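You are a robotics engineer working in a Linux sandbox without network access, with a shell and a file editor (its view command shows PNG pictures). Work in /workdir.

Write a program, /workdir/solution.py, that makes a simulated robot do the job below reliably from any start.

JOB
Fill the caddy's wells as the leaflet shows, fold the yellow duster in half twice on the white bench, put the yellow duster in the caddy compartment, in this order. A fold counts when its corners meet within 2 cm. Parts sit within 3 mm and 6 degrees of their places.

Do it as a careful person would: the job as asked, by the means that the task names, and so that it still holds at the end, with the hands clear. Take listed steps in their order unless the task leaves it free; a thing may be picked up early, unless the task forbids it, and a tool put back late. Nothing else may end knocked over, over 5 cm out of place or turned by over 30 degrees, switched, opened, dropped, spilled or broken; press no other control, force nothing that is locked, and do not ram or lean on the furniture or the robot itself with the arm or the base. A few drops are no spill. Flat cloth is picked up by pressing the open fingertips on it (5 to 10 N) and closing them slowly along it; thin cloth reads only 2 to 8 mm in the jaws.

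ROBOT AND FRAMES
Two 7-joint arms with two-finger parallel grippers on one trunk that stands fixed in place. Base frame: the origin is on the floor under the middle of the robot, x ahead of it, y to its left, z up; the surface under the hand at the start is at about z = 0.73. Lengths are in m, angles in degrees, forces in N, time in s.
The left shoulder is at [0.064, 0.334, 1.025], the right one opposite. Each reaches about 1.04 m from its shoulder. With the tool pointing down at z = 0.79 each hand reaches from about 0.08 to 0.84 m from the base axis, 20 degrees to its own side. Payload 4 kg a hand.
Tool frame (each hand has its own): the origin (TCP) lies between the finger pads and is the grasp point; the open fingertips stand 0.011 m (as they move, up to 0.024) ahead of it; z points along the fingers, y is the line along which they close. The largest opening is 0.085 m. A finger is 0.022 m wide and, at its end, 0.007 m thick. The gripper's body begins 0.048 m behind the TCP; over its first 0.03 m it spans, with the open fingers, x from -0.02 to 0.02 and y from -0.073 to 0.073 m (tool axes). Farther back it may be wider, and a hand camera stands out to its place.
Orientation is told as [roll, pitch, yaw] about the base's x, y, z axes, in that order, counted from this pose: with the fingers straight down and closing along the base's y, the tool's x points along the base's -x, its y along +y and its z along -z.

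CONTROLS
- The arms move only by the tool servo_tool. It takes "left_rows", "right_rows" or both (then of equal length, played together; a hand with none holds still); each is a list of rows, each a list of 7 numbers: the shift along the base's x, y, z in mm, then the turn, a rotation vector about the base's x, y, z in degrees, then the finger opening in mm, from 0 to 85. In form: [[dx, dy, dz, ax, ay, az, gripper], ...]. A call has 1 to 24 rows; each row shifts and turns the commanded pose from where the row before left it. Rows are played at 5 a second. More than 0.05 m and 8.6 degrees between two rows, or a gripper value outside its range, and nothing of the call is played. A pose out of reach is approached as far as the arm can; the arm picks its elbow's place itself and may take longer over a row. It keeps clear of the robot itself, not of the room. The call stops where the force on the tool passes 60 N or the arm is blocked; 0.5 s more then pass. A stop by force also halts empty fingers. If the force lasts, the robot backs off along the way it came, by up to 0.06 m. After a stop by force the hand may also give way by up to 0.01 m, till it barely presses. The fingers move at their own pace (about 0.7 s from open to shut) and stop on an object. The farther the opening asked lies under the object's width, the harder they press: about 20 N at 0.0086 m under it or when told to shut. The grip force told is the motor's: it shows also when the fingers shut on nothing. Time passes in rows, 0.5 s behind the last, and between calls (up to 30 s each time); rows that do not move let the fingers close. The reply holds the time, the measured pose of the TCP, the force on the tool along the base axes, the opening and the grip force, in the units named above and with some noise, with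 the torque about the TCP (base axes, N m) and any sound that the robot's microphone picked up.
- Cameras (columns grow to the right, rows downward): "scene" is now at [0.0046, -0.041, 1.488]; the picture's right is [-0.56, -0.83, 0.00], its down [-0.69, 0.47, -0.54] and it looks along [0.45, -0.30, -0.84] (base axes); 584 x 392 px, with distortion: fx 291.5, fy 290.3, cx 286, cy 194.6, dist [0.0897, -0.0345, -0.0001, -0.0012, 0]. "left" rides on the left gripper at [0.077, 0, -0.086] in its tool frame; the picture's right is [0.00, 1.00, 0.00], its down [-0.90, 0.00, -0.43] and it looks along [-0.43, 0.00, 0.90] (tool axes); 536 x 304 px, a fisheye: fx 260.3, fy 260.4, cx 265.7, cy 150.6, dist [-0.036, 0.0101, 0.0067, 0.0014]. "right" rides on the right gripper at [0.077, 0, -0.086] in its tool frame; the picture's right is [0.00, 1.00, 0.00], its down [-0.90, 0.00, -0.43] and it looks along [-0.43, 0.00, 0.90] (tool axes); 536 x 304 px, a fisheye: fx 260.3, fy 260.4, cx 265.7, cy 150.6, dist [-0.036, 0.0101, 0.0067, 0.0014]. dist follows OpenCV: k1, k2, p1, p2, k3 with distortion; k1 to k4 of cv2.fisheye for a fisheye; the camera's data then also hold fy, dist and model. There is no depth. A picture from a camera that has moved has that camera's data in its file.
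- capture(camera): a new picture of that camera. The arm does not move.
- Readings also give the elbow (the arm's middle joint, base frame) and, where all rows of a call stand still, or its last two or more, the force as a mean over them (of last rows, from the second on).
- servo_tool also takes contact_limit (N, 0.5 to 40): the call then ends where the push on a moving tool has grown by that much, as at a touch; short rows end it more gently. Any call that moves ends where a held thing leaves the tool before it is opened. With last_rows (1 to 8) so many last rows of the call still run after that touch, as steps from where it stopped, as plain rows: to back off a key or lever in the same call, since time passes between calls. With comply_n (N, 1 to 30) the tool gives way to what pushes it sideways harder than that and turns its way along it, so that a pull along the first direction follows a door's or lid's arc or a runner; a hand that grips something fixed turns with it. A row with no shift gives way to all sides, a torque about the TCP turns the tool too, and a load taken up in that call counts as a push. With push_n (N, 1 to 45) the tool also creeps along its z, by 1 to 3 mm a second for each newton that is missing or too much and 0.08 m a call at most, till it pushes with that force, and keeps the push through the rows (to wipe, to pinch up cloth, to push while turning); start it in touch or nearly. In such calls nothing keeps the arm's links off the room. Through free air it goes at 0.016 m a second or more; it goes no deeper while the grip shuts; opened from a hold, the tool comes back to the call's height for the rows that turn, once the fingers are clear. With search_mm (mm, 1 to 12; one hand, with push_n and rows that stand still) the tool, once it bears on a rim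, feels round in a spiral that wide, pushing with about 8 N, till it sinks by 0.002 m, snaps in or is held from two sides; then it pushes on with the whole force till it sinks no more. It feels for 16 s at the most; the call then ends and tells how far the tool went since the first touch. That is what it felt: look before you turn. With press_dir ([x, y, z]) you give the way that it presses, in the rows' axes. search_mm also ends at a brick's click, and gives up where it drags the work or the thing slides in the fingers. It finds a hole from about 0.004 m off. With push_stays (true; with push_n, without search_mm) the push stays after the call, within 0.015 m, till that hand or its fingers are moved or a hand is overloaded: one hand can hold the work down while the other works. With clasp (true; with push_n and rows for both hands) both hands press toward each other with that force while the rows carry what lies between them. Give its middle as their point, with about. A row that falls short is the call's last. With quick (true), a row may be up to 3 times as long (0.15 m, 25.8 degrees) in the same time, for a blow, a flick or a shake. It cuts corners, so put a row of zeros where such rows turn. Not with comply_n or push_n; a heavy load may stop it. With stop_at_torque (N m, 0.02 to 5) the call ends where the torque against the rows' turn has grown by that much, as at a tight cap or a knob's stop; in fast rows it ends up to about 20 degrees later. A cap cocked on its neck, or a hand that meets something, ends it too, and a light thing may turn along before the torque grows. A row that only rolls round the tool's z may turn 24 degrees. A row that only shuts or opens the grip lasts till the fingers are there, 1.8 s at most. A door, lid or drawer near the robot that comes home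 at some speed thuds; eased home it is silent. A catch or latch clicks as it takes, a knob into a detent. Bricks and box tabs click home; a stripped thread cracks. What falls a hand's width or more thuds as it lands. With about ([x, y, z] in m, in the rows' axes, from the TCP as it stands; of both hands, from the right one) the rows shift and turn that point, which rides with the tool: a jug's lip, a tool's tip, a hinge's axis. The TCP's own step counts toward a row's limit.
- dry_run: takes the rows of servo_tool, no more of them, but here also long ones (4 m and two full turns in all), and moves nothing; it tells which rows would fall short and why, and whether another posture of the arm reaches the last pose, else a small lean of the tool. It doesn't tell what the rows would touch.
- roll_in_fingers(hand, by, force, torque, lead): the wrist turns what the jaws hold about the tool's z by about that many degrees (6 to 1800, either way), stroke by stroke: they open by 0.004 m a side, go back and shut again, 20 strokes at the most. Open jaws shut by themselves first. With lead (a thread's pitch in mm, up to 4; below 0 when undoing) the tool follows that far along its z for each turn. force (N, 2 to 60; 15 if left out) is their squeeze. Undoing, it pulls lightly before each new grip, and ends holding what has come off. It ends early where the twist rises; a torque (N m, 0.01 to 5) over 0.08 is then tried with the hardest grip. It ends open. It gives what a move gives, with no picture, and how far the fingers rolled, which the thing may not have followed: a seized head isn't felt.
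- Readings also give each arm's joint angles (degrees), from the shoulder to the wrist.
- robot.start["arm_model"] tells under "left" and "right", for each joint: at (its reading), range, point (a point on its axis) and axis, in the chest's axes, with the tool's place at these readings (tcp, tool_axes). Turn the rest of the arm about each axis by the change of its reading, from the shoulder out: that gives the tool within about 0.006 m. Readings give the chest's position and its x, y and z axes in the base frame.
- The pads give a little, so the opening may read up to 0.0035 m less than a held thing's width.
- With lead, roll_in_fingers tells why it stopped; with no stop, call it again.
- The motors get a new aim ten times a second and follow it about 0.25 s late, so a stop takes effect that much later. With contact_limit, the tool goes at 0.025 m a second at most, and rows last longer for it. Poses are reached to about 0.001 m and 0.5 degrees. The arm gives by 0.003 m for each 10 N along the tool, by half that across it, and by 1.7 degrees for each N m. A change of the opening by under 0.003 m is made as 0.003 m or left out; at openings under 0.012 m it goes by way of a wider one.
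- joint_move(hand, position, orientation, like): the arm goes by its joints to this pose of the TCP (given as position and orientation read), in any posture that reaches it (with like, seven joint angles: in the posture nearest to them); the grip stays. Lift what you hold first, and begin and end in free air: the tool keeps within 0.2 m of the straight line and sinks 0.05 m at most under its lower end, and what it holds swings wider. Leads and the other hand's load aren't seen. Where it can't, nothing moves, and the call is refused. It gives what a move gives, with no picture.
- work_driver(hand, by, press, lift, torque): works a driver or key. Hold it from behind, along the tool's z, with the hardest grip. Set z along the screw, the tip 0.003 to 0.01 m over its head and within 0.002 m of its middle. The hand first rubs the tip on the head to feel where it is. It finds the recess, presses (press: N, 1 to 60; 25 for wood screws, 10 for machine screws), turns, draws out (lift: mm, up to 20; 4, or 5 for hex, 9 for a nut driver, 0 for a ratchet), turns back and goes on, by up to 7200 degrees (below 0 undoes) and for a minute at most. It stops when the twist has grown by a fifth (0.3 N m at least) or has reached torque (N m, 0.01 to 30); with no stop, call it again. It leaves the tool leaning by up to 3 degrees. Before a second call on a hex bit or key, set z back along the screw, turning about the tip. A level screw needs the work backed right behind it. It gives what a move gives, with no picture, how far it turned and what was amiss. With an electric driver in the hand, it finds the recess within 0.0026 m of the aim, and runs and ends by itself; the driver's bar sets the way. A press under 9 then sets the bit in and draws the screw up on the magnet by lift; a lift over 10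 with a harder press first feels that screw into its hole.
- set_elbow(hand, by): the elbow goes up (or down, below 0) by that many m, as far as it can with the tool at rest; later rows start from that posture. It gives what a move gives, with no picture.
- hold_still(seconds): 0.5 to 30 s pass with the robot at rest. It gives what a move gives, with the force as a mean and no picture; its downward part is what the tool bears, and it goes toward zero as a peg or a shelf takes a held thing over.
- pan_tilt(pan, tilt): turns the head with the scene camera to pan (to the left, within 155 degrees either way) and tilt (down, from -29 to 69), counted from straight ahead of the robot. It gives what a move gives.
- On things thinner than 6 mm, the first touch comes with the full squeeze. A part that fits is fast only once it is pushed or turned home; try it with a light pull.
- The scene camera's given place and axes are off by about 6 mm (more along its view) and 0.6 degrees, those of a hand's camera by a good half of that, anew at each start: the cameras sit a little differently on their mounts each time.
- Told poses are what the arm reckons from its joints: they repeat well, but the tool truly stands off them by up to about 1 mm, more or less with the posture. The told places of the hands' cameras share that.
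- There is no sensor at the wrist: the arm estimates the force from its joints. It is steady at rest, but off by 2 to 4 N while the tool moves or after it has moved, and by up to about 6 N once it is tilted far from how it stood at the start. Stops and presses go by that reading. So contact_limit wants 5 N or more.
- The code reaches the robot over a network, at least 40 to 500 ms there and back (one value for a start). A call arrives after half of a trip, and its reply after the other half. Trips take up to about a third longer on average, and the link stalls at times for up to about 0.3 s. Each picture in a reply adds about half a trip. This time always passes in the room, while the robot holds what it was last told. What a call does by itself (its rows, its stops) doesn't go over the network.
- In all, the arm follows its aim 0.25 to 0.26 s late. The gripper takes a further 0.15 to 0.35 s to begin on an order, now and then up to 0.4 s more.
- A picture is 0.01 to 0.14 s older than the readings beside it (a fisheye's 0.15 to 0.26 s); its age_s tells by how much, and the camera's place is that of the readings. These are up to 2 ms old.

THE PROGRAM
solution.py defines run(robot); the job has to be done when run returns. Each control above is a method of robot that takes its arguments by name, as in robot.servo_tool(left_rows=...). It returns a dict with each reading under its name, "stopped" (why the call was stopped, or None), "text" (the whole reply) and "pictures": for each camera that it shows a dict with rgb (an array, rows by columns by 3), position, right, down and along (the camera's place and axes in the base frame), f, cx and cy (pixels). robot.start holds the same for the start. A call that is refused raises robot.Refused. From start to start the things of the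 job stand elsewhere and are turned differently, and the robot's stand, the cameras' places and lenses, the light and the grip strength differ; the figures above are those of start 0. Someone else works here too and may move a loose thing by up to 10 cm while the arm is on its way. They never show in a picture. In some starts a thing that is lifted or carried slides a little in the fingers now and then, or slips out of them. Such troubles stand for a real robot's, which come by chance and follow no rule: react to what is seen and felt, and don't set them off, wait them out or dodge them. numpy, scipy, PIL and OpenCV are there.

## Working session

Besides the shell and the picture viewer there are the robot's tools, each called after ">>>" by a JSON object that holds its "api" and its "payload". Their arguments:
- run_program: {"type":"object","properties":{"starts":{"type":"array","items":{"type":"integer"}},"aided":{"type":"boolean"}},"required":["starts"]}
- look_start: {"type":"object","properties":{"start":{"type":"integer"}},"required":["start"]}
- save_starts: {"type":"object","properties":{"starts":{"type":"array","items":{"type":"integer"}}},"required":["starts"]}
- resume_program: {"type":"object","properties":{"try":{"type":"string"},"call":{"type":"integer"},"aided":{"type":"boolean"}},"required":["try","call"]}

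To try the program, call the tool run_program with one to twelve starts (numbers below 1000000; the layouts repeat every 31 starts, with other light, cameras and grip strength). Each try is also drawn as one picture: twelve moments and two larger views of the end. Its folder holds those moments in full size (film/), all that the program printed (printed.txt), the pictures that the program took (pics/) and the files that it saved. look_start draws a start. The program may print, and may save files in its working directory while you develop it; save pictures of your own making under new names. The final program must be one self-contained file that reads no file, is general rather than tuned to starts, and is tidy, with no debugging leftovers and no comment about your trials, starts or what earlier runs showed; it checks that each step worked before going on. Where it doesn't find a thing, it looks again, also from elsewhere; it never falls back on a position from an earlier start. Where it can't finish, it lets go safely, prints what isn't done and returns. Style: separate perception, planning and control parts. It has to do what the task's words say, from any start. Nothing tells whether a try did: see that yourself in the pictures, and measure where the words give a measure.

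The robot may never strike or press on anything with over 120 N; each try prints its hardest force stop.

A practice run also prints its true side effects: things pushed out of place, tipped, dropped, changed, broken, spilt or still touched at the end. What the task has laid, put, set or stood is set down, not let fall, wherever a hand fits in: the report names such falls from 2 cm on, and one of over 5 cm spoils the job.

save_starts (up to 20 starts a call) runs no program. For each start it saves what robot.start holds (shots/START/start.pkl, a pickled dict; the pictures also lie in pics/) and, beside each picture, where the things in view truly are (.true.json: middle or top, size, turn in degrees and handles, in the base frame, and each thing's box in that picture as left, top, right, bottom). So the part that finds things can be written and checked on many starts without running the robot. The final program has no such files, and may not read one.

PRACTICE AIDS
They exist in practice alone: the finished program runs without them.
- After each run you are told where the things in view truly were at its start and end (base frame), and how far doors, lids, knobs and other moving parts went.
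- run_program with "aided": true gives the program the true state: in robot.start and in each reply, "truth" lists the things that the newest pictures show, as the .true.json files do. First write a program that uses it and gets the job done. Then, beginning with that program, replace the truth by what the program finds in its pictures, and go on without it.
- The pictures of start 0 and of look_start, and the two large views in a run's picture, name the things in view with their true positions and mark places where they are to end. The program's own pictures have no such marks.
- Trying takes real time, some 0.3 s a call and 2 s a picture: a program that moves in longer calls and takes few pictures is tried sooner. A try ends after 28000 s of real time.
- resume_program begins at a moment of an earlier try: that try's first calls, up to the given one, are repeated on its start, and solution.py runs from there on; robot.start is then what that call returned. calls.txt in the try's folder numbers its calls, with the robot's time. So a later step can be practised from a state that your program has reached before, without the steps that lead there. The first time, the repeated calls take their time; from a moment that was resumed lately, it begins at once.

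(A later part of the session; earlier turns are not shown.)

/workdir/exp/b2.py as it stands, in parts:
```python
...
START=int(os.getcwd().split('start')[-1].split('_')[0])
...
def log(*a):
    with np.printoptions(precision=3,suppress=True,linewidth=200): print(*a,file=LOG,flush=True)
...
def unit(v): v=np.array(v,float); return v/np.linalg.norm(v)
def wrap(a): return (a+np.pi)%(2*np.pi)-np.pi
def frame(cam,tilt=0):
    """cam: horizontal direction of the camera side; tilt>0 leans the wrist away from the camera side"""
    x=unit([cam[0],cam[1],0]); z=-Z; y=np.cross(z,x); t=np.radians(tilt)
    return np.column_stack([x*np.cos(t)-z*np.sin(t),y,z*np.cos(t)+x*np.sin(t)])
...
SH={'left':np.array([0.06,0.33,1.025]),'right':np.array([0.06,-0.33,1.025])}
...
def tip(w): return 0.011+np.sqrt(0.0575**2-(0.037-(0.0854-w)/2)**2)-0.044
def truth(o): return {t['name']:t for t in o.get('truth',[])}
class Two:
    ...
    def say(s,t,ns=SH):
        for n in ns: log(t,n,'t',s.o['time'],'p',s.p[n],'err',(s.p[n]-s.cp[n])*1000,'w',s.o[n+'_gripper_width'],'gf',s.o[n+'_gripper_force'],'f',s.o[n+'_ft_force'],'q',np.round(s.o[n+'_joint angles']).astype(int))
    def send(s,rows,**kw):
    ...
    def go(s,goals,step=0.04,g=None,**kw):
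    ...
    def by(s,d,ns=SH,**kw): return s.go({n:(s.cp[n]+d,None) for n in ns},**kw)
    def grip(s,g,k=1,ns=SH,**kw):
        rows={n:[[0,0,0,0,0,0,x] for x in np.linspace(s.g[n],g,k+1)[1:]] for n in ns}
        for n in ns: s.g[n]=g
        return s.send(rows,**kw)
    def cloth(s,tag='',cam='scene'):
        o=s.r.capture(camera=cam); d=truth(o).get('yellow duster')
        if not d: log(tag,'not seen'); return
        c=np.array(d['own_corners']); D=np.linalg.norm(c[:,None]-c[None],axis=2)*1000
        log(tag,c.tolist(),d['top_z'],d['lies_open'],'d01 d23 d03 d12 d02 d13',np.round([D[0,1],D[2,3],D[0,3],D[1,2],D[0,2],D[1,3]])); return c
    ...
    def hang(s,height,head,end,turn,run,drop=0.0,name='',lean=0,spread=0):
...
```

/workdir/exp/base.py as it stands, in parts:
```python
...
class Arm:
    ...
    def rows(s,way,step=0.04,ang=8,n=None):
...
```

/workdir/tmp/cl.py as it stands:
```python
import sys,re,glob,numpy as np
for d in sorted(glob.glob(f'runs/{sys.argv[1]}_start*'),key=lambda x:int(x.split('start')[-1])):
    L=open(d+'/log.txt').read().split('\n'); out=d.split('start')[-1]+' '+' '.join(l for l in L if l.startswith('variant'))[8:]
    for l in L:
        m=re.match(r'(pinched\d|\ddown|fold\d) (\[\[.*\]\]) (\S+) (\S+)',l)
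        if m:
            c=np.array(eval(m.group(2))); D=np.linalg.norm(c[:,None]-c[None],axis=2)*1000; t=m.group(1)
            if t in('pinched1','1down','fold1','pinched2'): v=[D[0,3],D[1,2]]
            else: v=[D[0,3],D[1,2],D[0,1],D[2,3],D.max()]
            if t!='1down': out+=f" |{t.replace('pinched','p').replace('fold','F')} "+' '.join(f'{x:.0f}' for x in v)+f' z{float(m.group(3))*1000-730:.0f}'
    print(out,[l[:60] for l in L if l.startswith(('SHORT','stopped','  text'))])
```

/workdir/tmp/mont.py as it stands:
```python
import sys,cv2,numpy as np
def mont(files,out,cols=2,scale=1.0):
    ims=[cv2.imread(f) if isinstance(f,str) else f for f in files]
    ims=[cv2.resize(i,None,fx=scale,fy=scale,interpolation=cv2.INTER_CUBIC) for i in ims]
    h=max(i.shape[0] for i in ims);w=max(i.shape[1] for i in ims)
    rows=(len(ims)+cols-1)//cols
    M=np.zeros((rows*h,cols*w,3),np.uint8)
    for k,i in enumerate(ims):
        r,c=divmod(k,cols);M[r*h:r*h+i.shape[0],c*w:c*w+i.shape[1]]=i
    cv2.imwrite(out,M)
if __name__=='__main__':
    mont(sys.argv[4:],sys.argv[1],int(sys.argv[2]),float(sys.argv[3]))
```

```bash
cd /workdir && cat >> exp/b2.py <<'EOF'
    def pinch2(s,pts,Rs,w,force=7,z=0.731,per=2,dw=6,unload=0.0015,go=True):
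        goal={}; ns=list(pts)
        for n in pts:
            R=Rs[n]; low=np.array([0.011*np.sign(-R[2,0]) if abs(R[2,0])>0.03 else 0,0,tip(w/1000)])
            goal[n]=np.array([pts[n][0],pts[n][1],z])-R@low
        s.go({n:(goal[n]+Z*0.04,Rs[n]) for n in pts},g=w); s.grip(w,2,ns)
        s.go({n:(goal[n]+Z*0.003,Rs[n]) for n in pts},step=0.012); s.grip(w,2,ns)
        s.grip(w,6,ns,push_n=force,press_dir=[0,0,-1]); s.say('pressed',pts)
        ws=list(np.arange(w-dw,11,-dw))+[0]; rows={n:[] for n in ns}; pw=w
        for x in ws:
            for n in ns:
                d=-s.R[n][:,2]*(tip(x/1000)-tip(pw/1000))*1000/per
                rows[n]+=[[d[0],d[1],d[2]+0.001,0,0,0,x]]*per
            pw=x
        for n in ns:
            rows[n]+=[[0,0,0.001,0,0,0,0]]*2+[[0,0,unload*1000,0,0,0,0]]+[[0,0,0.001,0,0,0,0]]*2; s.g[n]=0
            s.cp[n]=s.cp[n]+np.sum(rows[n],0)[:3]/1000
        s.send(rows); s.say('closed2',pts)
EOF
cat > exp/e6.py <<'EOF'
def run(robot):
    T=Two(robot); tr=truth(robot.start); b=tr['white bench']; a=np.radians(b['yaw']+90)
    fw=np.array([np.cos(a),np.sin(a),0]); lf=np.cross(Z,fw); B=lambda x,y:np.array(b['top'])+fw*x+lf*y
    c=np.array(tr['yellow duster']['own_corners'])
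    i=START//31
    w,F=[(44,7),(40,5)][i//6%2]; ins=0.012
    w2,F2,il,ir=[(44,7,14,14),(44,7,28,16),(76,7,18,16),(40,4,14,16),(76,4,28,16),(44,12,6,16)][i%6]
    log('variant',w,F,w2,F2,il,ir)
    pl,pr=(c[0]+c[3])/2,(c[1]+c[2])/2; e=unit(pr-pl)
    Rs={'left':frame(e,15),'right':frame(e,10)}
    pts={'left':pl+e*ins,'right':pr-e*ins}
    T.go({n:(np.r_[pts[n][:2],0.93],Rs[n]) for n in SH})
    T.pinch2(pts,Rs,w,F); T.cloth('pinched1','left')
    turn=wrap(np.arctan2(-fw[1],-fw[0])-np.arctan2(e[1],e[0]))
    T.hang(0.12,lf,B(-0.13,-0.05),turn,0.15,0.006,lean=15,spread=0.002,name='1')
    T.grip(25,3); T.by(Z*0.1,step=0.02); c=T.cloth('fold1')
    hem=c.mean(0); u=unit((c[0]+c[3])-(c[1]+c[2])); e=np.cross(u,Z)
    pts={'left':hem-e*(0.119-il/1000),'right':hem-e*ir/1000}
    Rs={'left':frame(e,27),'right':frame(e,-12)}
    T.go({n:(np.r_[(pts[n]+e*(0.03 if n=='right' else -0.03))[:2],0.87],Rs[n]) for n in SH}); T.say('pre2'); robot.capture(camera='left')
    T.pinch2(pts,Rs,w2,F2,z=0.733); T.cloth('pinched2','left'); robot.capture(camera='right')
    end=B(-0.2,-0.11)
    T.hang(0.12,-u,end,0,0.15,0.008,lean=10,spread=0.002,name='2')
    T.grip(25,3); T.by(Z*0.1,step=0.02); c=T.cloth('fold2','left')
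EOF
cat exp/b2.py exp/e6.py > solution.py; python3 -c "print([8+31*i for i in range(12)])"
```

```text
[8, 39, 70, 101, 132, 163, 194, 225, 256, 287, 318, 349]
```

>>> {"api": "run_program", "payload": {"starts": [8,39,70,101,132,163,194,225,256,287,318,349], "aided": true}}

```text
start 8: the program ran to its end; ended at 76 s after 35 calls; force stops 0; side effects: none; picture: runs/010_start8/film.png
truly, at the start (base frame, m): wooden caddy middle [0.442, 0.046, 0.752], turned -43.0 degrees; green wax pot middle [0.493, 0.245, 0.761], turned 19.0 degrees; orange polish bottle middle [0.665, 0.098, 0.777], turned -71.0 degrees; blue polish bottle middle [0.572, 0.162, 0.777], turned 158.0 degrees; white swab tube middle [0.482, 0.335, 0.764], turned 97.0 degrees; red buffing brush middle [0.431, 0.304, 0.766], turned -33.0 degrees; yellow duster middle [0.684, -0.133, 0.73], its own corners [[0.501, -0.131, 0.731], [0.674, -0.31, 0.731], [0.857, -0.137, 0.731], [0.684, 0.041, 0.731]], 100% lying open; white bench top [0.653, 0.049, 0.73], turned -45.0 degrees; caddy compartment top [0.424, 0.027, 0.745], turned -43.0 degrees; polishing project board middle [0.471, 0.077, 0.734], turned -43.0 degrees; polishing kit leaflet middle [0.766, 0.204, 0.863], turned -45.0 degrees
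truly, at the end (base frame, m): wooden caddy middle [0.442, 0.046, 0.752], turned -43.0 degrees; green wax pot middle [0.493, 0.245, 0.761], turned 19.0 degrees; orange polish bottle middle [0.665, 0.098, 0.777], turned -71.0 degrees; blue polish bottle middle [0.572, 0.162, 0.777], turned 158.0 degrees; white swab tube middle [0.482, 0.335, 0.764], turned 97.0 degrees; red buffing brush middle [0.431, 0.304, 0.766], turned -33.0 degrees; yellow duster middle [0.614, -0.134, 0.734], its own corners [[0.705, -0.126, 0.731], [0.692, -0.118, 0.731], [0.687, -0.131, 0.731], [0.697, -0.124, 0.732]], 28% lying open; white bench top [0.653, 0.049, 0.73], turned -45.0 degrees; caddy compartment top [0.424, 0.027, 0.745], turned -43.0 degrees; polishing project board middle [0.471, 0.077, 0.734], turned -43.0 degrees; polishing kit leaflet middle [0.766, 0.204, 0.863], turned -45.0 degrees

start 39: the program crashed; ended at 27 s after 12 calls; force stops 0; side effects: duster is still touched; picture: runs/010_start39/film.png
truly, at the start (base frame, m): wooden caddy middle [0.442, 0.046, 0.752], turned -43.0 degrees; green wax pot middle [0.493, 0.245, 0.761], turned 19.0 degrees; orange polish bottle middle [0.665, 0.098, 0.777], turned -71.0 degrees; blue polish bottle middle [0.572, 0.162, 0.777], turned 158.0 degrees; white swab tube middle [0.482, 0.335, 0.764], turned 97.0 degrees; red buffing brush middle [0.431, 0.304, 0.766], turned -33.0 degrees; yellow duster middle [0.684, -0.133, 0.73], its own corners [[0.501, -0.131, 0.731], [0.674, -0.31, 0.731], [0.857, -0.137, 0.731], [0.684, 0.041, 0.731]], 100% lying open; white bench top [0.653, 0.049, 0.73], turned -45.0 degrees; caddy compartment top [0.424, 0.027, 0.745], turned -43.0 degrees; polishing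 kit leaflet middle [0.766, 0.204, 0.863], turned -45.0 degrees; polishing project board middle [0.471, 0.077, 0.734], turned -43.0 degrees; door lever middle [0.503, 0.66, 1.021], turned to -0.0 degrees (shut 0.0, open 40.0)
truly, at the end (base frame, m): wooden caddy middle [0.442, 0.046, 0.752], turned -43.0 degrees; green wax pot middle [0.493, 0.245, 0.761], turned 19.0 degrees; orange polish bottle middle [0.665, 0.098, 0.777], turned -71.0 degrees; blue polish bottle middle [0.572, 0.162, 0.777], turned 158.0 degrees; white swab tube middle [0.482, 0.335, 0.764], turned 97.0 degrees; red buffing brush middle [0.431, 0.304, 0.766], turned -33.0 degrees; yellow duster middle [0.689, -0.138, 0.737], its own corners [[0.519, -0.125, 0.731], [0.701, -0.297, 0.731], [0.847, -0.167, 0.731], [0.686, 0.023, 0.731]], 87% lying open; white bench top [0.653, 0.049, 0.73], turned -45.0 degrees; caddy compartment top [0.424, 0.027, 0.745], turned -43.0 degrees; polishing project board middle [0.471, 0.077, 0.734], turned -43.0 degrees; polishing kit leaflet middle [0.766, 0.204, 0.863], turned -45.0 degrees; primer can middle [1.021, -0.007, 0.809], turned -60.0 degrees; silicone tub middle [1.134, -0.149, 0.78], turned -31.0 degrees
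truly, parts that move: door lever turns from 0 (shut) to 40 (open) degrees: -0 at the start, -0 to -0 on the way, -0 at the end
Traceback (most recent call last):
  File "solution.py", line 141, in run
    T.hang(0.12,lf,B(-0.13,-0.05),turn,0.15,0.006,lean=15,spread=0.002,name='1')
    ~~~~~~^^^^^^^^^^^^^^^^^^^^^^^^^^^^^^^^^^^^^^^^^^^^^^^^^^^^^^^^^^^^^^^^^^^^^^
  File "solution.py", line 107, in hang
    play([at(m[:2]+(a[:2]-m[:2])*t,height,turn*t) for t in np.linspace(0,1,k+1)[1:]]); s.say('carried')
    ~~~~^^^^^^^^^^^^^^^^^^^^^^^^^^^^^^^^^^^^^^^^^^^^^^^^^^^^^^^^^^^^^^^^^^^^^^^^^^^^^
  File "solution.py", line 103, in play
    s.path({n:[l[n] for l in L] for n in SH})
    ~~~~~~^^^^^^^^^^^^^^^^^^^^^^^^^^^^^^^^^^^
  File "solution.py", line 55, in path
    return s.send(rows,**kw)
           ~~~~~~^^^^^^^^^^^
  File "solution.py", line 40, in send
    o=s.r.servo_tool(**{n+'_rows':[[float(x) for x in r] for r in R[i:i+24]] for n,R in rows.items()},**kw); s.upd(o)
Refused: row 1 steps farther than a row can; nothing moved

start 70: the program ran to its end; ended at 92 s after 36 calls; force stops 0; side effects: none; picture: runs/010_start70/film.png
truly, at the start (base frame, m): wooden caddy middle [0.442, 0.046, 0.752], turned -43.0 degrees; green wax pot middle [0.493, 0.245, 0.761], turned 19.0 degrees; orange polish bottle middle [0.665, 0.098, 0.777], turned -71.0 degrees; blue polish bottle middle [0.572, 0.162, 0.777], turned 158.0 degrees; white swab tube middle [0.482, 0.335, 0.764], turned 97.0 degrees; red buffing brush middle [0.431, 0.304, 0.766], turned -33.0 degrees; yellow duster middle [0.684, -0.133, 0.73], its own corners [[0.501, -0.131, 0.731], [0.674, -0.31, 0.731], [0.857, -0.137, 0.731], [0.684, 0.041, 0.731]], 100% lying open; white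 bench top [0.653, 0.049, 0.73], turned -45.0 degrees; caddy compartment top [0.424, 0.027, 0.745], turned -43.0 degrees; polishing kit leaflet middle [0.766, 0.204, 0.863], turned -45.0 degrees; polishing project board middle [0.471, 0.077, 0.734], turned -43.0 degrees; door lever middle [0.503, 0.66, 1.021], turned to -0.0 degrees (shut 0.0, open 40.0)
truly, at the end (base frame, m): wooden caddy middle [0.442, 0.046, 0.752], turned -43.0 degrees; green wax pot middle [0.493, 0.245, 0.761], turned 19.0 degrees; orange polish bottle middle [0.665, 0.098, 0.777], turned -71.0 degrees; blue polish bottle middle [0.572, 0.162, 0.777], turned 158.0 degrees; white swab tube middle [0.482, 0.335, 0.764], turned 97.0 degrees; red buffing brush middle [0.431, 0.304, 0.766], turned -33.0 degrees; yellow duster middle [0.602, -0.149, 0.74], its own corners [[0.689, -0.116, 0.731], [0.656, -0.138, 0.731], [0.666, -0.147, 0.731], [0.689, -0.129, 0.731]], 27% lying open; white bench top [0.653, 0.049, 0.73], turned -45.0 degrees; caddy compartment top [0.424, 0.027, 0.745], turned -43.0 degrees; polishing project board middle [0.471, 0.077, 0.734], turned -43.0 degrees; polishing kit leaflet middle [0.766, 0.204, 0.863], turned -45.0 degrees
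truly, parts that move: door lever turns from 0 (shut) to 40 (open) degrees: -0 at the start, -0 to -0 on the way, -0 at the end

start 101: the program ran to its end; ended at 87 s after 35 calls; force stops 0; side effects: none; picture: runs/010_start101/film.png
truly, at the start (base frame, m): wooden caddy middle [0.442, 0.046, 0.752], turned -43.0 degrees; green wax pot middle [0.493, 0.245, 0.761], turned 19.0 degrees; orange polish bottle middle [0.665, 0.098, 0.777], turned -71.0 degrees; blue polish bottle middle [0.572, 0.162, 0.777], turned 158.0 degrees; white swab tube middle [0.482, 0.335, 0.764], turned 97.0 degrees; red buffing brush middle [0.431, 0.304, 0.766], turned -33.0 degrees; yellow duster middle [0.684, -0.133, 0.73], its own corners [[0.501, -0.131, 0.731], [0.674, -0.31, 0.731], [0.857, -0.137, 0.731], [0.684, 0.041, 0.731]], 100% lying open; white bench top [0.653, 0.049, 0.73], turned -45.0 degrees; caddy compartment top [0.424, 0.027, 0.745], turned -43.0 degrees; polishing project board middle [0.471, 0.077, 0.734], turned -43.0 degrees; polishing kit leaflet middle [0.766, 0.204, 0.863], turned -45.0 degrees; door lever middle [0.503, 0.66, 1.021], turned to -0.0 degrees (shut 0.0, open 40.0)
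truly, at the end (base frame, m): wooden caddy middle [0.442, 0.046, 0.752], turned -43.0 degrees; green wax pot middle [0.493, 0.245, 0.761], turned 19.0 degrees; orange polish bottle middle [0.665, 0.098, 0.777], turned -71.0 degrees; white swab tube middle [0.482, 0.335, 0.764], turned 97.0 degrees; red buffing brush middle [0.431, 0.304, 0.766], turned -33.0 degrees; yellow duster middle [0.614, -0.151, 0.739], its own corners [[0.715, -0.157, 0.731], [0.663, -0.133, 0.732], [0.664, -0.156, 0.731], [0.708, -0.142, 0.731]], 28% lying open; white bench top [0.653, 0.049, 0.73], turned -45.0 degrees; caddy compartment top [0.424, 0.027, 0.745], turned -43.0 degrees; polishing project board middle [0.471, 0.077, 0.734], turned -43.0 degrees; polishing kit leaflet middle [0.766, 0.204, 0.863], turned -45.0 degrees
truly, parts that move: door lever turns from 0 (shut) to 40 (open) degrees: -0 at the start, -0 to -0 on the way, -0 at the end

start 132: the program ran to its end; ended at 91 s after 36 calls; force stops 0; side effects: none; picture: runs/010_start132/film.png
truly, at the start (base frame, m): wooden caddy middle [0.442, 0.046, 0.752], turned -43.0 degrees; green wax pot middle [0.493, 0.245, 0.761], turned 19.0 degrees; orange polish bottle middle [0.665, 0.098, 0.777], turned -71.0 degrees; blue polish bottle middle [0.572, 0.162, 0.777], turned 158.0 degrees; white swab tube middle [0.482, 0.335, 0.764], turned 97.0 degrees; red buffing brush middle [0.431, 0.304, 0.766], turned -33.0 degrees; yellow duster middle [0.684, -0.133, 0.73], its own corners [[0.501, -0.131, 0.731], [0.674, -0.31, 0.731], [0.857, -0.137, 0.731], [0.684, 0.041, 0.731]], 100% lying open; white bench top [0.653, 0.049, 0.73], turned -45.0 degrees; caddy compartment top [0.424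, 0.027, 0.745], turned -43.0 degrees; polishing project board middle [0.471, 0.077, 0.734], turned -43.0 degrees; polishing kit leaflet middle [0.766, 0.204, 0.863], turned -45.0 degrees; door lever middle [0.502, 0.66, 1.021], turned to -0.0 degrees (shut 0.0, open 40.0)
truly, at the end (base frame, m): wooden caddy middle [0.442, 0.046, 0.752], turned -43.0 degrees; green wax pot middle [0.493, 0.245, 0.761], turned 19.0 degrees; orange polish bottle middle [0.665, 0.098, 0.777], turned -71.0 degrees; blue polish bottle middle [0.572, 0.162, 0.777], turned 158.0 degrees; white swab tube middle [0.482, 0.335, 0.764], turned 97.0 degrees; red buffing brush middle [0.431, 0.304, 0.766], turned -33.0 degrees; yellow duster middle [0.603, -0.15, 0.742], its own corners [[0.698, -0.151, 0.731], [0.669, -0.138, 0.731], [0.669, -0.152, 0.731], [0.688, -0.153, 0.732]], 26% lying open; white bench top [0.653, 0.049, 0.73], turned -45.0 degrees; caddy compartment top [0.424, 0.027, 0.745], turned -43.0 degrees; polishing project board middle [0.471, 0.077, 0.734], turned -43.0 degrees; polishing kit leaflet middle [0.766, 0.204, 0.863], turned -45.0 degrees
truly, parts that move: door lever turns from 0 (shut) to 40 (open) degrees: -0 at the start, -0 to -0 on the way, -0 at the end

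start 163: the program ran to its end; ended at 93 s after 35 calls; force stops 0; side effects: none; picture: runs/010_start163/film.png
truly, at the start (base frame, m): wooden caddy middle [0.442, 0.046, 0.752], turned -43.0 degrees; green wax pot middle [0.493, 0.245, 0.761], turned 19.0 degrees; orange polish bottle middle [0.665, 0.098, 0.777], turned -71.0 degrees; blue polish bottle middle [0.572, 0.162, 0.777], turned 158.0 degrees; white swab tube middle [0.482, 0.335, 0.764], turned 97.0 degrees; red buffing brush middle [0.431, 0.304, 0.766], turned -33.0 degrees; yellow duster middle [0.684, -0.133, 0.73], its own corners [[0.501, -0.131, 0.731], [0.674, -0.31, 0.731], [0.857, -0.137, 0.731], [0.684, 0.041, 0.731]], 100% lying open; white bench top [0.653, 0.049, 0.73], turned -45.0 degrees; caddy compartment top [0.424, 0.027, 0.745], turned -43.0 degrees; polishing kit leaflet middle [0.766, 0.204, 0.863], turned -45.0 degrees; polishing project board middle [0.471, 0.077, 0.734], turned -43.0 degrees; door lever middle [0.503, 0.66, 1.021], turned to -0.0 degrees (shut 0.0, open 40.0)
truly, at the end (base frame, m): wooden caddy middle [0.442, 0.046, 0.752], turned -43.0 degrees; green wax pot middle [0.493, 0.245, 0.761], turned 19.0 degrees; orange polish bottle middle [0.665, 0.098, 0.777], turned -71.0 degrees; blue polish bottle middle [0.572, 0.162, 0.777], turned 158.0 degrees; white swab tube middle [0.482, 0.335, 0.764], turned 97.0 degrees; red buffing brush middle [0.431, 0.304, 0.766], turned -33.0 degrees; yellow duster middle [0.604, -0.137, 0.739], its own corners [[0.672, -0.061, 0.731], [0.592, -0.114, 0.731], [0.664, -0.141, 0.731], [0.69, -0.122, 0.731]], 29% lying open; white bench top [0.653, 0.049, 0.73], turned -45.0 degrees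; caddy compartment top [0.424, 0.027, 0.745], turned -43.0 degrees; polishing project board middle [0.471, 0.077, 0.734], turned -43.0 degrees; polishing kit leaflet middle [0.766, 0.204, 0.863], turned -45.0 degrees
truly, parts that move: door lever turns from 0 (shut) to 40 (open) degrees: -0 at the start, -0 to -0 on the way, -0 at the end

start 194: the program ran to its end; ended at 84 s after 35 calls; force stops 0; side effects: none; picture: runs/010_start194/film.png
truly, at the start (base frame, m): wooden caddy middle [0.442, 0.046, 0.752], turned -43.0 degrees; green wax pot middle [0.493, 0.245, 0.761], turned 19.0 degrees; orange polish bottle middle [0.665, 0.098, 0.777], turned -71.0 degrees; blue polish bottle middle [0.572, 0.162, 0.777], turned 158.0 degrees; white swab tube middle [0.482, 0.335, 0.764], turned 97.0 degrees; red buffing brush middle [0.431, 0.304, 0.766], turned -33.0 degrees; yellow duster middle [0.684, -0.133, 0.73], its own corners [[0.501, -0.131, 0.731], [0.674, -0.31, 0.731], [0.857, -0.137, 0.731], [0.684, 0.041, 0.731]], 100% lying open; white bench top [0.653, 0.049, 0.73], turned -45.0 degrees; caddy compartment top [0.424, 0.027, 0.745], turned -43.0 degrees; light switch rocker middle [0.731, 0.377, 1.193], turned to 7.0 degrees (shut -7.0, open 7.0); polishing project board middle [0.471, 0.077, 0.734], turned -43.0 degrees; polishing kit leaflet middle [0.766, 0.204, 0.863], turned -45.0 degrees; door lever middle [0.503, 0.66, 1.021], turned to -0.0 degrees (shut 0.0, open 40.0)
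truly, at the end (base frame, m): wooden caddy middle [0.442, 0.046, 0.752], turned -43.0 degrees; green wax pot middle [0.493, 0.245, 0.761], turned 19.0 degrees; orange polish bottle middle [0.665, 0.098, 0.777], turned -71.0 degrees; blue polish bottle middle [0.572, 0.162, 0.777], turned 158.0 degrees; white swab tube middle [0.482, 0.335, 0.764], turned 97.0 degrees; red buffing brush middle [0.431, 0.304, 0.766], turned -33.0 degrees; yellow duster middle [0.622, -0.135, 0.736], its own corners [[0.713, -0.138, 0.731], [0.672, -0.14, 0.73], [0.673, -0.154, 0.731], [0.706, -0.133, 0.732]], 26% lying open; white bench top [0.653, 0.049, 0.73], turned -45.0 degrees; caddy compartment top [0.424, 0.027, 0.745], turned -43.0 degrees; polishing project board middle [0.471, 0.077, 0.734], turned -43.0 degrees; polishing kit leaflet middle [0.766, 0.204, 0.863], turned -45.0 degrees
truly, parts that move: light switch rocker turns from -7 (shut) to 7 (open) degrees: 7 at the start, 7 to 7 on the way, 7 at the end; door lever turns from 0 (shut) to 40 (open) degrees: -0 at the start, -0 to -0 on the way, -0 at the end

start 225: the program ran to its end; ended at 75 s after 35 calls; force stops 0; side effects: none; picture: runs/010_start225/film.png
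truly, at the start (base frame, m): wooden caddy middle [0.442, 0.046, 0.752], turned -43.0 degrees; green wax pot middle [0.493, 0.245, 0.761], turned 19.0 degrees; orange polish bottle middle [0.665, 0.098, 0.777], turned -71.0 degrees; blue polish bottle middle [0.572, 0.162, 0.777], turned 158.0 degrees; white swab tube middle [0.482, 0.335, 0.764], turned 97.0 degrees; red buffing brush middle [0.431, 0.304, 0.766], turned -33.0 degrees; yellow duster middle [0.684, -0.133, 0.73], its own corners [[0.501, -0.131, 0.731], [0.674, -0.31, 0.731], [0.857, -0.137, 0.731], [0.684, 0.041, 0.731]], 100% lying open; white bench top [0.653, 0.049, 0.73], turned -45.0 degrees; caddy compartment top [0.424, 0.027, 0.745], turned -43.0 degrees; light switch rocker middle [0.731, 0.377, 1.193], turned to 7.0 degrees (shut -7.0, open 7.0); polishing project board middle [0.471, 0.077, 0.734], turned -43.0 degrees; door lever middle [0.503, 0.66, 1.021], turned to -0.0 degrees (shut 0.0, open 40.0); polishing kit leaflet middle [0.766, 0.204, 0.863], turned -45.0 degrees
truly, at the end (base frame, m): wooden caddy middle [0.442, 0.046, 0.752], turned -43.0 degrees; green wax pot middle [0.493, 0.245, 0.761], turned 19.0 degrees; orange polish bottle middle [0.665, 0.098, 0.777], turned -71.0 degrees; blue polish bottle middle [0.572, 0.162, 0.777], turned 158.0 degrees; white swab tube middle [0.482, 0.335, 0.764], turned 97.0 degrees; red buffing brush middle [0.431, 0.304, 0.766], turned -33.0 degrees; yellow duster middle [0.608, -0.134, 0.74], its own corners [[0.689, -0.099, 0.731], [0.648, -0.108, 0.731], [0.675, -0.118, 0.731], [0.692, -0.119, 0.731]], 26% lying open; white bench top [0.653, 0.049, 0.73], turned -45.0 degrees; caddy compartment top [0.424, 0.027, 0.745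], turned -43.0 degrees; polishing project board middle [0.471, 0.077, 0.734], turned -43.0 degrees; polishing kit leaflet middle [0.766, 0.204, 0.863], turned -45.0 degrees
truly, parts that move: light switch rocker turns from -7 (shut) to 7 (open) degrees: 7 at the start, 7 to 7 on the way, 7 at the end; door lever turns from 0 (shut) to 40 (open) degrees: -0 at the start, -0 to -0 on the way, -0 at the end

start 256: the program ran to its end; ended at 99 s after 36 calls; force stops 0; side effects: none; picture: runs/010_start256/film.png
truly, at the start (base frame, m): wooden caddy middle [0.442, 0.046, 0.752], turned -43.0 degrees; green wax pot middle [0.493, 0.245, 0.761], turned 19.0 degrees; orange polish bottle middle [0.665, 0.098, 0.777], turned -71.0 degrees; blue polish bottle middle [0.572, 0.162, 0.777], turned 158.0 degrees; white swab tube middle [0.482, 0.335, 0.764], turned 97.0 degrees; red buffing brush middle [0.431, 0.304, 0.766], turned -33.0 degrees; yellow duster middle [0.684, -0.133, 0.73], its own corners [[0.501, -0.131, 0.731], [0.674, -0.31, 0.731], [0.857, -0.137, 0.731], [0.684, 0.041, 0.731]], 100% lying open; white bench top [0.653, 0.049, 0.73], turned -45.0 degrees; caddy compartment top [0.424, 0.027, 0.745], turned -43.0 degrees; polishing project board middle [0.471, 0.077, 0.734], turned -43.0 degrees; polishing kit leaflet middle [0.766, 0.204, 0.863], turned -45.0 degrees; door lever middle [0.502, 0.66, 1.021], turned to -0.0 degrees (shut 0.0, open 40.0)
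truly, at the end (base frame, m): wooden caddy middle [0.442, 0.046, 0.752], turned -43.0 degrees; green wax pot middle [0.493, 0.245, 0.761], turned 19.0 degrees; orange polish bottle middle [0.665, 0.098, 0.777], turned -71.0 degrees; blue polish bottle middle [0.572, 0.162, 0.777], turned 158.0 degrees; white swab tube middle [0.482, 0.335, 0.764], turned 97.0 degrees; red buffing brush middle [0.431, 0.304, 0.766], turned -33.0 degrees; yellow duster middle [0.606, -0.149, 0.74], its own corners [[0.696, -0.143, 0.731], [0.671, -0.133, 0.731], [0.666, -0.145, 0.734], [0.692, -0.142, 0.732]], 26% lying open; white bench top [0.653, 0.049, 0.73], turned -45.0 degrees; caddy compartment top [0.424, 0.027, 0.745], turned -43.0 degrees; polishing project board middle [0.471, 0.077, 0.734], turned -43.0 degrees; polishing kit leaflet middle [0.766, 0.204, 0.863], turned -45.0 degrees
truly, parts that move: door lever turns from 0 (shut) to 40 (open) degrees: -0 at the start, -0 to -0 on the way, -0 at the end

start 287: the program ran to its end; ended at 98 s after 35 calls; force stops 0; side effects: none; picture: runs/010_start287/film.png
truly, at the start (base frame, m): wooden caddy middle [0.442, 0.046, 0.752], turned -43.0 degrees; green wax pot middle [0.493, 0.245, 0.761], turned 19.0 degrees; orange polish bottle middle [0.665, 0.098, 0.777], turned -71.0 degrees; blue polish bottle middle [0.572, 0.162, 0.777], turned 158.0 degrees; white swab tube middle [0.482, 0.335, 0.764], turned 97.0 degrees; red buffing brush middle [0.431, 0.304, 0.766], turned -33.0 degrees; yellow duster middle [0.684, -0.133, 0.73], its own corners [[0.501, -0.131, 0.731], [0.674, -0.31, 0.731], [0.857, -0.137, 0.731], [0.684, 0.041, 0.731]], 100% lying open; white bench top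 [0.653, 0.049, 0.73], turned -45.0 degrees; caddy compartment top [0.424, 0.027, 0.745], turned -43.0 degrees; polishing project board middle [0.471, 0.077, 0.734], turned -43.0 degrees; light switch rocker middle [0.731, 0.377, 1.193], turned to 7.0 degrees (shut -7.0, open 7.0); polishing kit leaflet middle [0.766, 0.204, 0.863], turned -45.0 degrees; door lever middle [0.503, 0.66, 1.021], turned to -0.0 degrees (shut 0.0, open 40.0)
truly, at the end (base frame, m): wooden caddy middle [0.442, 0.046, 0.752], turned -43.0 degrees; green wax pot middle [0.493, 0.245, 0.761], turned 19.0 degrees; orange polish bottle middle [0.665, 0.098, 0.777], turned -71.0 degrees; blue polish bottle middle [0.572, 0.162, 0.777], turned 158.0 degrees; white swab tube middle [0.482, 0.335, 0.764], turned 97.0 degrees; red buffing brush middle [0.431, 0.304, 0.766], turned -33.0 degrees; yellow duster middle [0.615, -0.136, 0.736], its own corners [[0.714, -0.128, 0.731], [0.684, -0.121, 0.731], [0.68, -0.136, 0.731], [0.704, -0.131, 0.732]], 30% lying open; white bench top [0.653, 0.049, 0.73], turned -45.0 degrees; caddy compartment top [0.424, 0.027, 0.745], turned -43.0 degrees; polishing project board middle [0.471, 0.077, 0.734], turned -43.0 degrees; polishing kit leaflet middle [0.766, 0.204, 0.863], turned -45.0 degrees
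truly, parts that move: light switch rocker turns from -7 (shut) to 7 (open) degrees: 7 at the start, 7 to 7 on the way, 7 at the end; door lever turns from 0 (shut) to 40 (open) degrees: -0 at the start, -0 to -0 on the way, -0 at the end

start 318: the program ran to its end; ended at 88 s after 36 calls; force stops 0; side effects: none; picture: runs/010_start318/film.png
truly, at the start (base frame, m): wooden caddy middle [0.442, 0.046, 0.752], turned -43.0 degrees; green wax pot middle [0.493, 0.245, 0.761], turned 19.0 degrees; orange polish bottle middle [0.665, 0.098, 0.777], turned -71.0 degrees; blue polish bottle middle [0.572, 0.162, 0.777], turned 158.0 degrees; white swab tube middle [0.482, 0.335, 0.764], turned 97.0 degrees; red buffing brush middle [0.431, 0.304, 0.766], turned -33.0 degrees; yellow duster middle [0.684, -0.133, 0.73], its own corners [[0.501, -0.131, 0.731], [0.674, -0.31, 0.731], [0.857, -0.137, 0.731], [0.684, 0.041, 0.731]], 100% lying open; white bench top [0.653, 0.049, 0.73], turned -45.0 degrees; caddy compartment top [0.424, 0.027, 0.745], turned -43.0 degrees; polishing project board middle [0.471, 0.077, 0.734], turned -43.0 degrees; polishing kit leaflet middle [0.766, 0.204, 0.863], turned -45.0 degrees; door lever middle [0.503, 0.66, 1.021], turned to -0.0 degrees (shut 0.0, open 40.0)
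truly, at the end (base frame, m): wooden caddy middle [0.442, 0.046, 0.752], turned -43.0 degrees; green wax pot middle [0.493, 0.245, 0.761], turned 19.0 degrees; orange polish bottle middle [0.665, 0.098, 0.777], turned -71.0 degrees; blue polish bottle middle [0.572, 0.162, 0.777], turned 158.0 degrees; white swab tube middle [0.482, 0.335, 0.764], turned 97.0 degrees; red buffing brush middle [0.431, 0.304, 0.766], turned -33.0 degrees; yellow duster middle [0.601, -0.149, 0.742], its own corners [[0.699, -0.124, 0.731], [0.637, -0.119, 0.731], [0.65, -0.14, 0.731], [0.691, -0.136, 0.732]], 24% lying open; white bench top [0.653, 0.049, 0.73], turned -45.0 degrees; caddy compartment top [0.424, 0.027, 0.745], turned -43.0 degrees; polishing project board middle [0.471, 0.077, 0.734], turned -43.0 degrees; polishing kit leaflet middle [0.766, 0.204, 0.863], turned -45.0 degrees
truly, parts that move: door lever turns from 0 (shut) to 40 (open) degrees: -0 at the start, -0 to -0 on the way, -0 at the end

start 349: the program ran to its end; ended at 77 s after 35 calls; force stops 0; side effects: none; picture: runs/010_start349/film.png
truly, at the start (base frame, m): wooden caddy middle [0.442, 0.046, 0.752], turned -43.0 degrees; green wax pot middle [0.493, 0.245, 0.761], turned 19.0 degrees; orange polish bottle middle [0.665, 0.098, 0.777], turned -71.0 degrees; blue polish bottle middle [0.572, 0.162, 0.777], turned 158.0 degrees; white swab tube middle [0.482, 0.335, 0.764], turned 97.0 degrees; red buffing brush middle [0.431, 0.304, 0.766], turned -33.0 degrees; yellow duster middle [0.684, -0.133, 0.73], its own corners [[0.501, -0.131, 0.731], [0.674, -0.31, 0.731], [0.857, -0.137, 0.731], [0.684, 0.041, 0.731]], 100% lying open; white bench top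 [0.653, 0.049, 0.73], turned -45.0 degrees; caddy compartment top [0.424, 0.027, 0.745], turned -43.0 degrees; polishing project board middle [0.471, 0.077, 0.734], turned -43.0 degrees; polishing kit leaflet middle [0.766, 0.204, 0.863], turned -45.0 degrees
truly, at the end (base frame, m): wooden caddy middle [0.442, 0.046, 0.752], turned -43.0 degrees; green wax pot middle [0.493, 0.245, 0.761], turned 19.0 degrees; orange polish bottle middle [0.665, 0.098, 0.777], turned -71.0 degrees; blue polish bottle middle [0.572, 0.162, 0.777], turned 158.0 degrees; white swab tube middle [0.482, 0.335, 0.764], turned 97.0 degrees; red buffing brush middle [0.431, 0.304, 0.766], turned -33.0 degrees; yellow duster middle [0.625, -0.15, 0.74], its own corners [[0.723, -0.149, 0.731], [0.689, -0.126, 0.731], [0.664, -0.162, 0.731], [0.711, -0.154, 0.732]], 26% lying open; white bench top [0.653, 0.049, 0.73], turned -45.0 degrees; caddy compartment top [0.424, 0.027, 0.745], turned -43.0 degrees; polishing project board middle [0.471, 0.077, 0.734], turned -43.0 degrees; polishing kit leaflet middle [0.766, 0.204, 0.863], turned -45.0 degrees
```

```bash
cd /workdir; python3 tmp/cl.py 010; cat > tmp/wg.sh <<'EOF'
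for d in $(ls -d runs/$1_start* | sort -t t -k3 -n); do echo -n "${d#*start}: "; grep -E "^(closed2|up) " $d/log.txt | sed -E 's/^(\w+) (\w)\w+ t .* w ([0-9.]+) gf ([0-9.]+) .*/\1\2 \3 \4/' | awk '{printf "%s %.1f/%d  ", substr($1,1,1) substr($1,length($1),1), $2*1000, $3}'; echo; done
EOF
bash tmp/wg.sh 010; cut -c1-200 runs/010_start39/log.txt; ls runs/010_start8/pics/*.png
```

```text
8 44 7 44 7 14 14 |p1 209 216 z15 |F1 8 4 z15 |p2 10 3 z18 |2down 10 13 15 10 18 z26 |F2 8 14 15 12 19 z24 []
39 44 7 44 7 28 16 |p1 215 217 z17 ['stopped stopped in row 4 (left hand): the held thing left th']
70 44 7 76 7 18 16 |p1 210 218 z16 |F1 7 4 z15 |p2 13 5 z32 |2down 10 14 31 19 31 z39 |F2 13 13 40 29 40 z54 []
101 44 7 40 4 14 16 |p1 210 217 z16 |F1 7 4 z15 |p2 10 5 z40 |2down 16 25 57 44 57 z27 |F2 17 23 57 46 57 z30 []
132 44 7 76 4 28 16 |p1 211 216 z16 |F1 8 3 z15 |p2 14 4 z32 |2down 12 14 34 16 34 z41 |F2 10 14 32 19 32 z60 []
163 44 7 44 12 6 16 |p1 212 211 z16 |F1 10 9 z22 |p2 12 13 z25 |2down 64 78 89 25 93 z33 |F2 64 77 96 32 98 z37 []
194 40 5 44 7 14 14 |p1 211 218 z16 |F1 7 2 z15 |p2 7 4 z22 |2down 9 14 40 37 41 z27 |F2 9 14 41 39 43 z20 []
225 40 5 44 7 28 16 |p1 211 216 z17 |F1 8 3 z15 |p2 23 3 z24 |2down 19 30 38 6 38 z31 |F2 20 29 42 17 45 z28 []
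256 40 5 76 7 18 16 |p1 212 215 z16 |F1 6 2 z15 |p2 12 2 z35 |2down 7 14 28 21 28 z43 |F2 4 13 27 26 30 z38 []
287 40 5 40 4 14 16 |p1 213 219 z16 |F1 7 2 z15 |p2 9 1 z21 |2down 11 16 31 23 33 z28 |F2 10 16 31 25 35 z37 []
318 40 5 76 4 28 16 |p1 211 219 z16 |F1 6 3 z16 |p2 14 1 z34 |2down 15 17 45 31 45 z42 |F2 14 25 62 41 62 z47 []
349 40 5 44 12 6 16 |p1 213 219 z16 |F1 7 2 z15 |p2 12 8 z22 |2down 16 41 38 43 58 z27 |F2 13 44 41 48 60 z30 []
8: cl 2.0/28  cr 5.6/3  ul 2.0/27  ur 2.0/28  cl 10.8/26  cr 8.4/8  ul 10.8/25  ur 8.0/7  
39: cl 6.9/5  cr 3.3/4  ul 0.0/22  ur 2.0/36  
70: cl 2.5/6  cr 2.5/7  ul 2.5/5  ur 2.1/7  cl 7.2/9  cr 4.0/5  ul 2.9/40  ur 3.6/3  
101: cl 2.3/6  cr 2.1/10  ul 2.3/5  ur 2.1/9  cl 2.1/10  cr 3.9/4  ul 2.1/10  ur 2.3/34  
132: cl 2.2/31  cr 2.5/7  ul 2.2/30  ur 2.5/6  cl 7.9/21  cr 3.6/30  ul 3.2/7  ur 2.9/30  
163: cl 2.1/8  cr 3.9/3  ul 2.1/9  ur 1.6/37  cl 4.4/4  cr 3.2/7  ul 2.1/38  ur 1.6/38  
194: cl 1.9/28  cr 1.9/28  ul 1.9/28  ur 1.9/29  cl 3.0/8  cr 4.1/7  ul 3.0/7  ur 3.7/6  
225: cl 2.1/23  cr 2.1/28  ul 2.1/23  ur 2.1/28  cl 3.1/6  cr 2.9/4  ul 2.9/5  ur 2.1/28  
256: cl 2.1/40  cr 2.5/7  ul 2.1/40  ur 2.1/6  cl 2.9/14  cr 3.6/35  ul 2.9/14  ur 3.2/34  
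287: cl 4.1/8  cr 2.0/29  ul 2.4/2  ur 2.0/28  cl 2.4/28  cr 2.0/29  ul 2.4/28  ur 2.0/28  
318: cl 2.0/19  cr 2.4/4  ul 2.0/19  ur 2.4/5  cl 2.8/19  cr 4.8/3  ul 2.8/19  ur 2.8/19  
349: cl 5.3/4  cr 2.1/9  ul 2.1/38  ur 2.1/9  cl 4.8/8  cr 3.2/38  ul 1.2/37  ur 2.8/38  
variant 44 7 44 7 28 16
pressed left t 14.5 p [ 0.604 -0.059  0.755] err [0. 0. 0.] w 0.0446 gf 1.0 f [-0.7, -0.6, 7.7] q [ 29  57 -10  74   9  35   6]
pressed right t 14.5 p [ 0.762 -0.221  0.754] err [0. 0. 0.] w 0.0446 gf 0.8 f [-1.3, 0.1, 7.3] q [ 13  68   1  45   9  62 -62]
closed2 left t 25.3 p [ 0.604 -0.059  0.757] err [ 0.774 -0.69  -1.02 ] w 0.0069 gf 5.1 f [0.9, -2.1, 5.7] q [ 29  57 -10  74   9  35   6]
closed2 right t 25.3 p [ 0.762 -0.221  0.756] err [ 0.655 -0.265 -1.659] w 0.0033 gf 4.3 f [-0.4, 0.3, 4.3] q [ 12  68   1  44   9  62 -62]
pinched1 [[0.516, -0.114, 0.731], [0.685, -0.298, 0.731], [0.847, -0.154, 0.731], [0.677, 0.028, 0.731]] 0.747 0.89 d01 d23 d03 d12 d02 d13 [250. 249. 215. 217. 333. 326.]
stopped stopped in row 4 (left hand): the held thing left the tool; the commanded pose is now the measured one
up left t 26.7 p [ 0.602 -0.057  0.795] err [0. 0. 0.] w 0.0 gf 22.1 f [0.3, -0.5, -0.3] q [ 28  53 -11  73   9  39   6]
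up right t 26.7 p [ 0.761 -0.222  0.793] err [0. 0. 0.] w 0.002 gf 36.9 f [-1.0, -0.8, -0.5] q [ 13  65   1  44   9  66 -62]
1up [[0.519, -0.125, 0.731], [0.701, -0.297, 0.731], [0.847, -0.167, 0.731], [0.686, 0.023, 0.731]] 0.782 0.87 d01 d23 d03 d12 d02 d13 [250. 249. 223. 195. 331. 320.]
runs/010_start8/pics/000_left.png
runs/010_start8/pics/000_right.png
runs/010_start8/pics/000_scene.png
runs/010_start8/pics/012_left.png
runs/010_start8/pics/014_left.png
runs/010_start8/pics/018_left.png
runs/010_start8/pics/022_scene.png
runs/010_start8/pics/024_left.png
runs/010_start8/pics/033_left.png
runs/010_start8/pics/034_right.png
runs/010_start8/pics/036_left.png
runs/010_start8/pics/040_left.png
runs/010_start8/pics/043_left.png
```

```bash
cd /workdir && L=""; for s in 8 194 287 256; do L="$L $(ls runs/010_start$s/pics/*.png | tail -n 6 | sed -n '1p;2p;4p;6p')"; done; python3 tmp/mont.py tmp/m.png 4 0.85 $L
```

```text
(no output)
```

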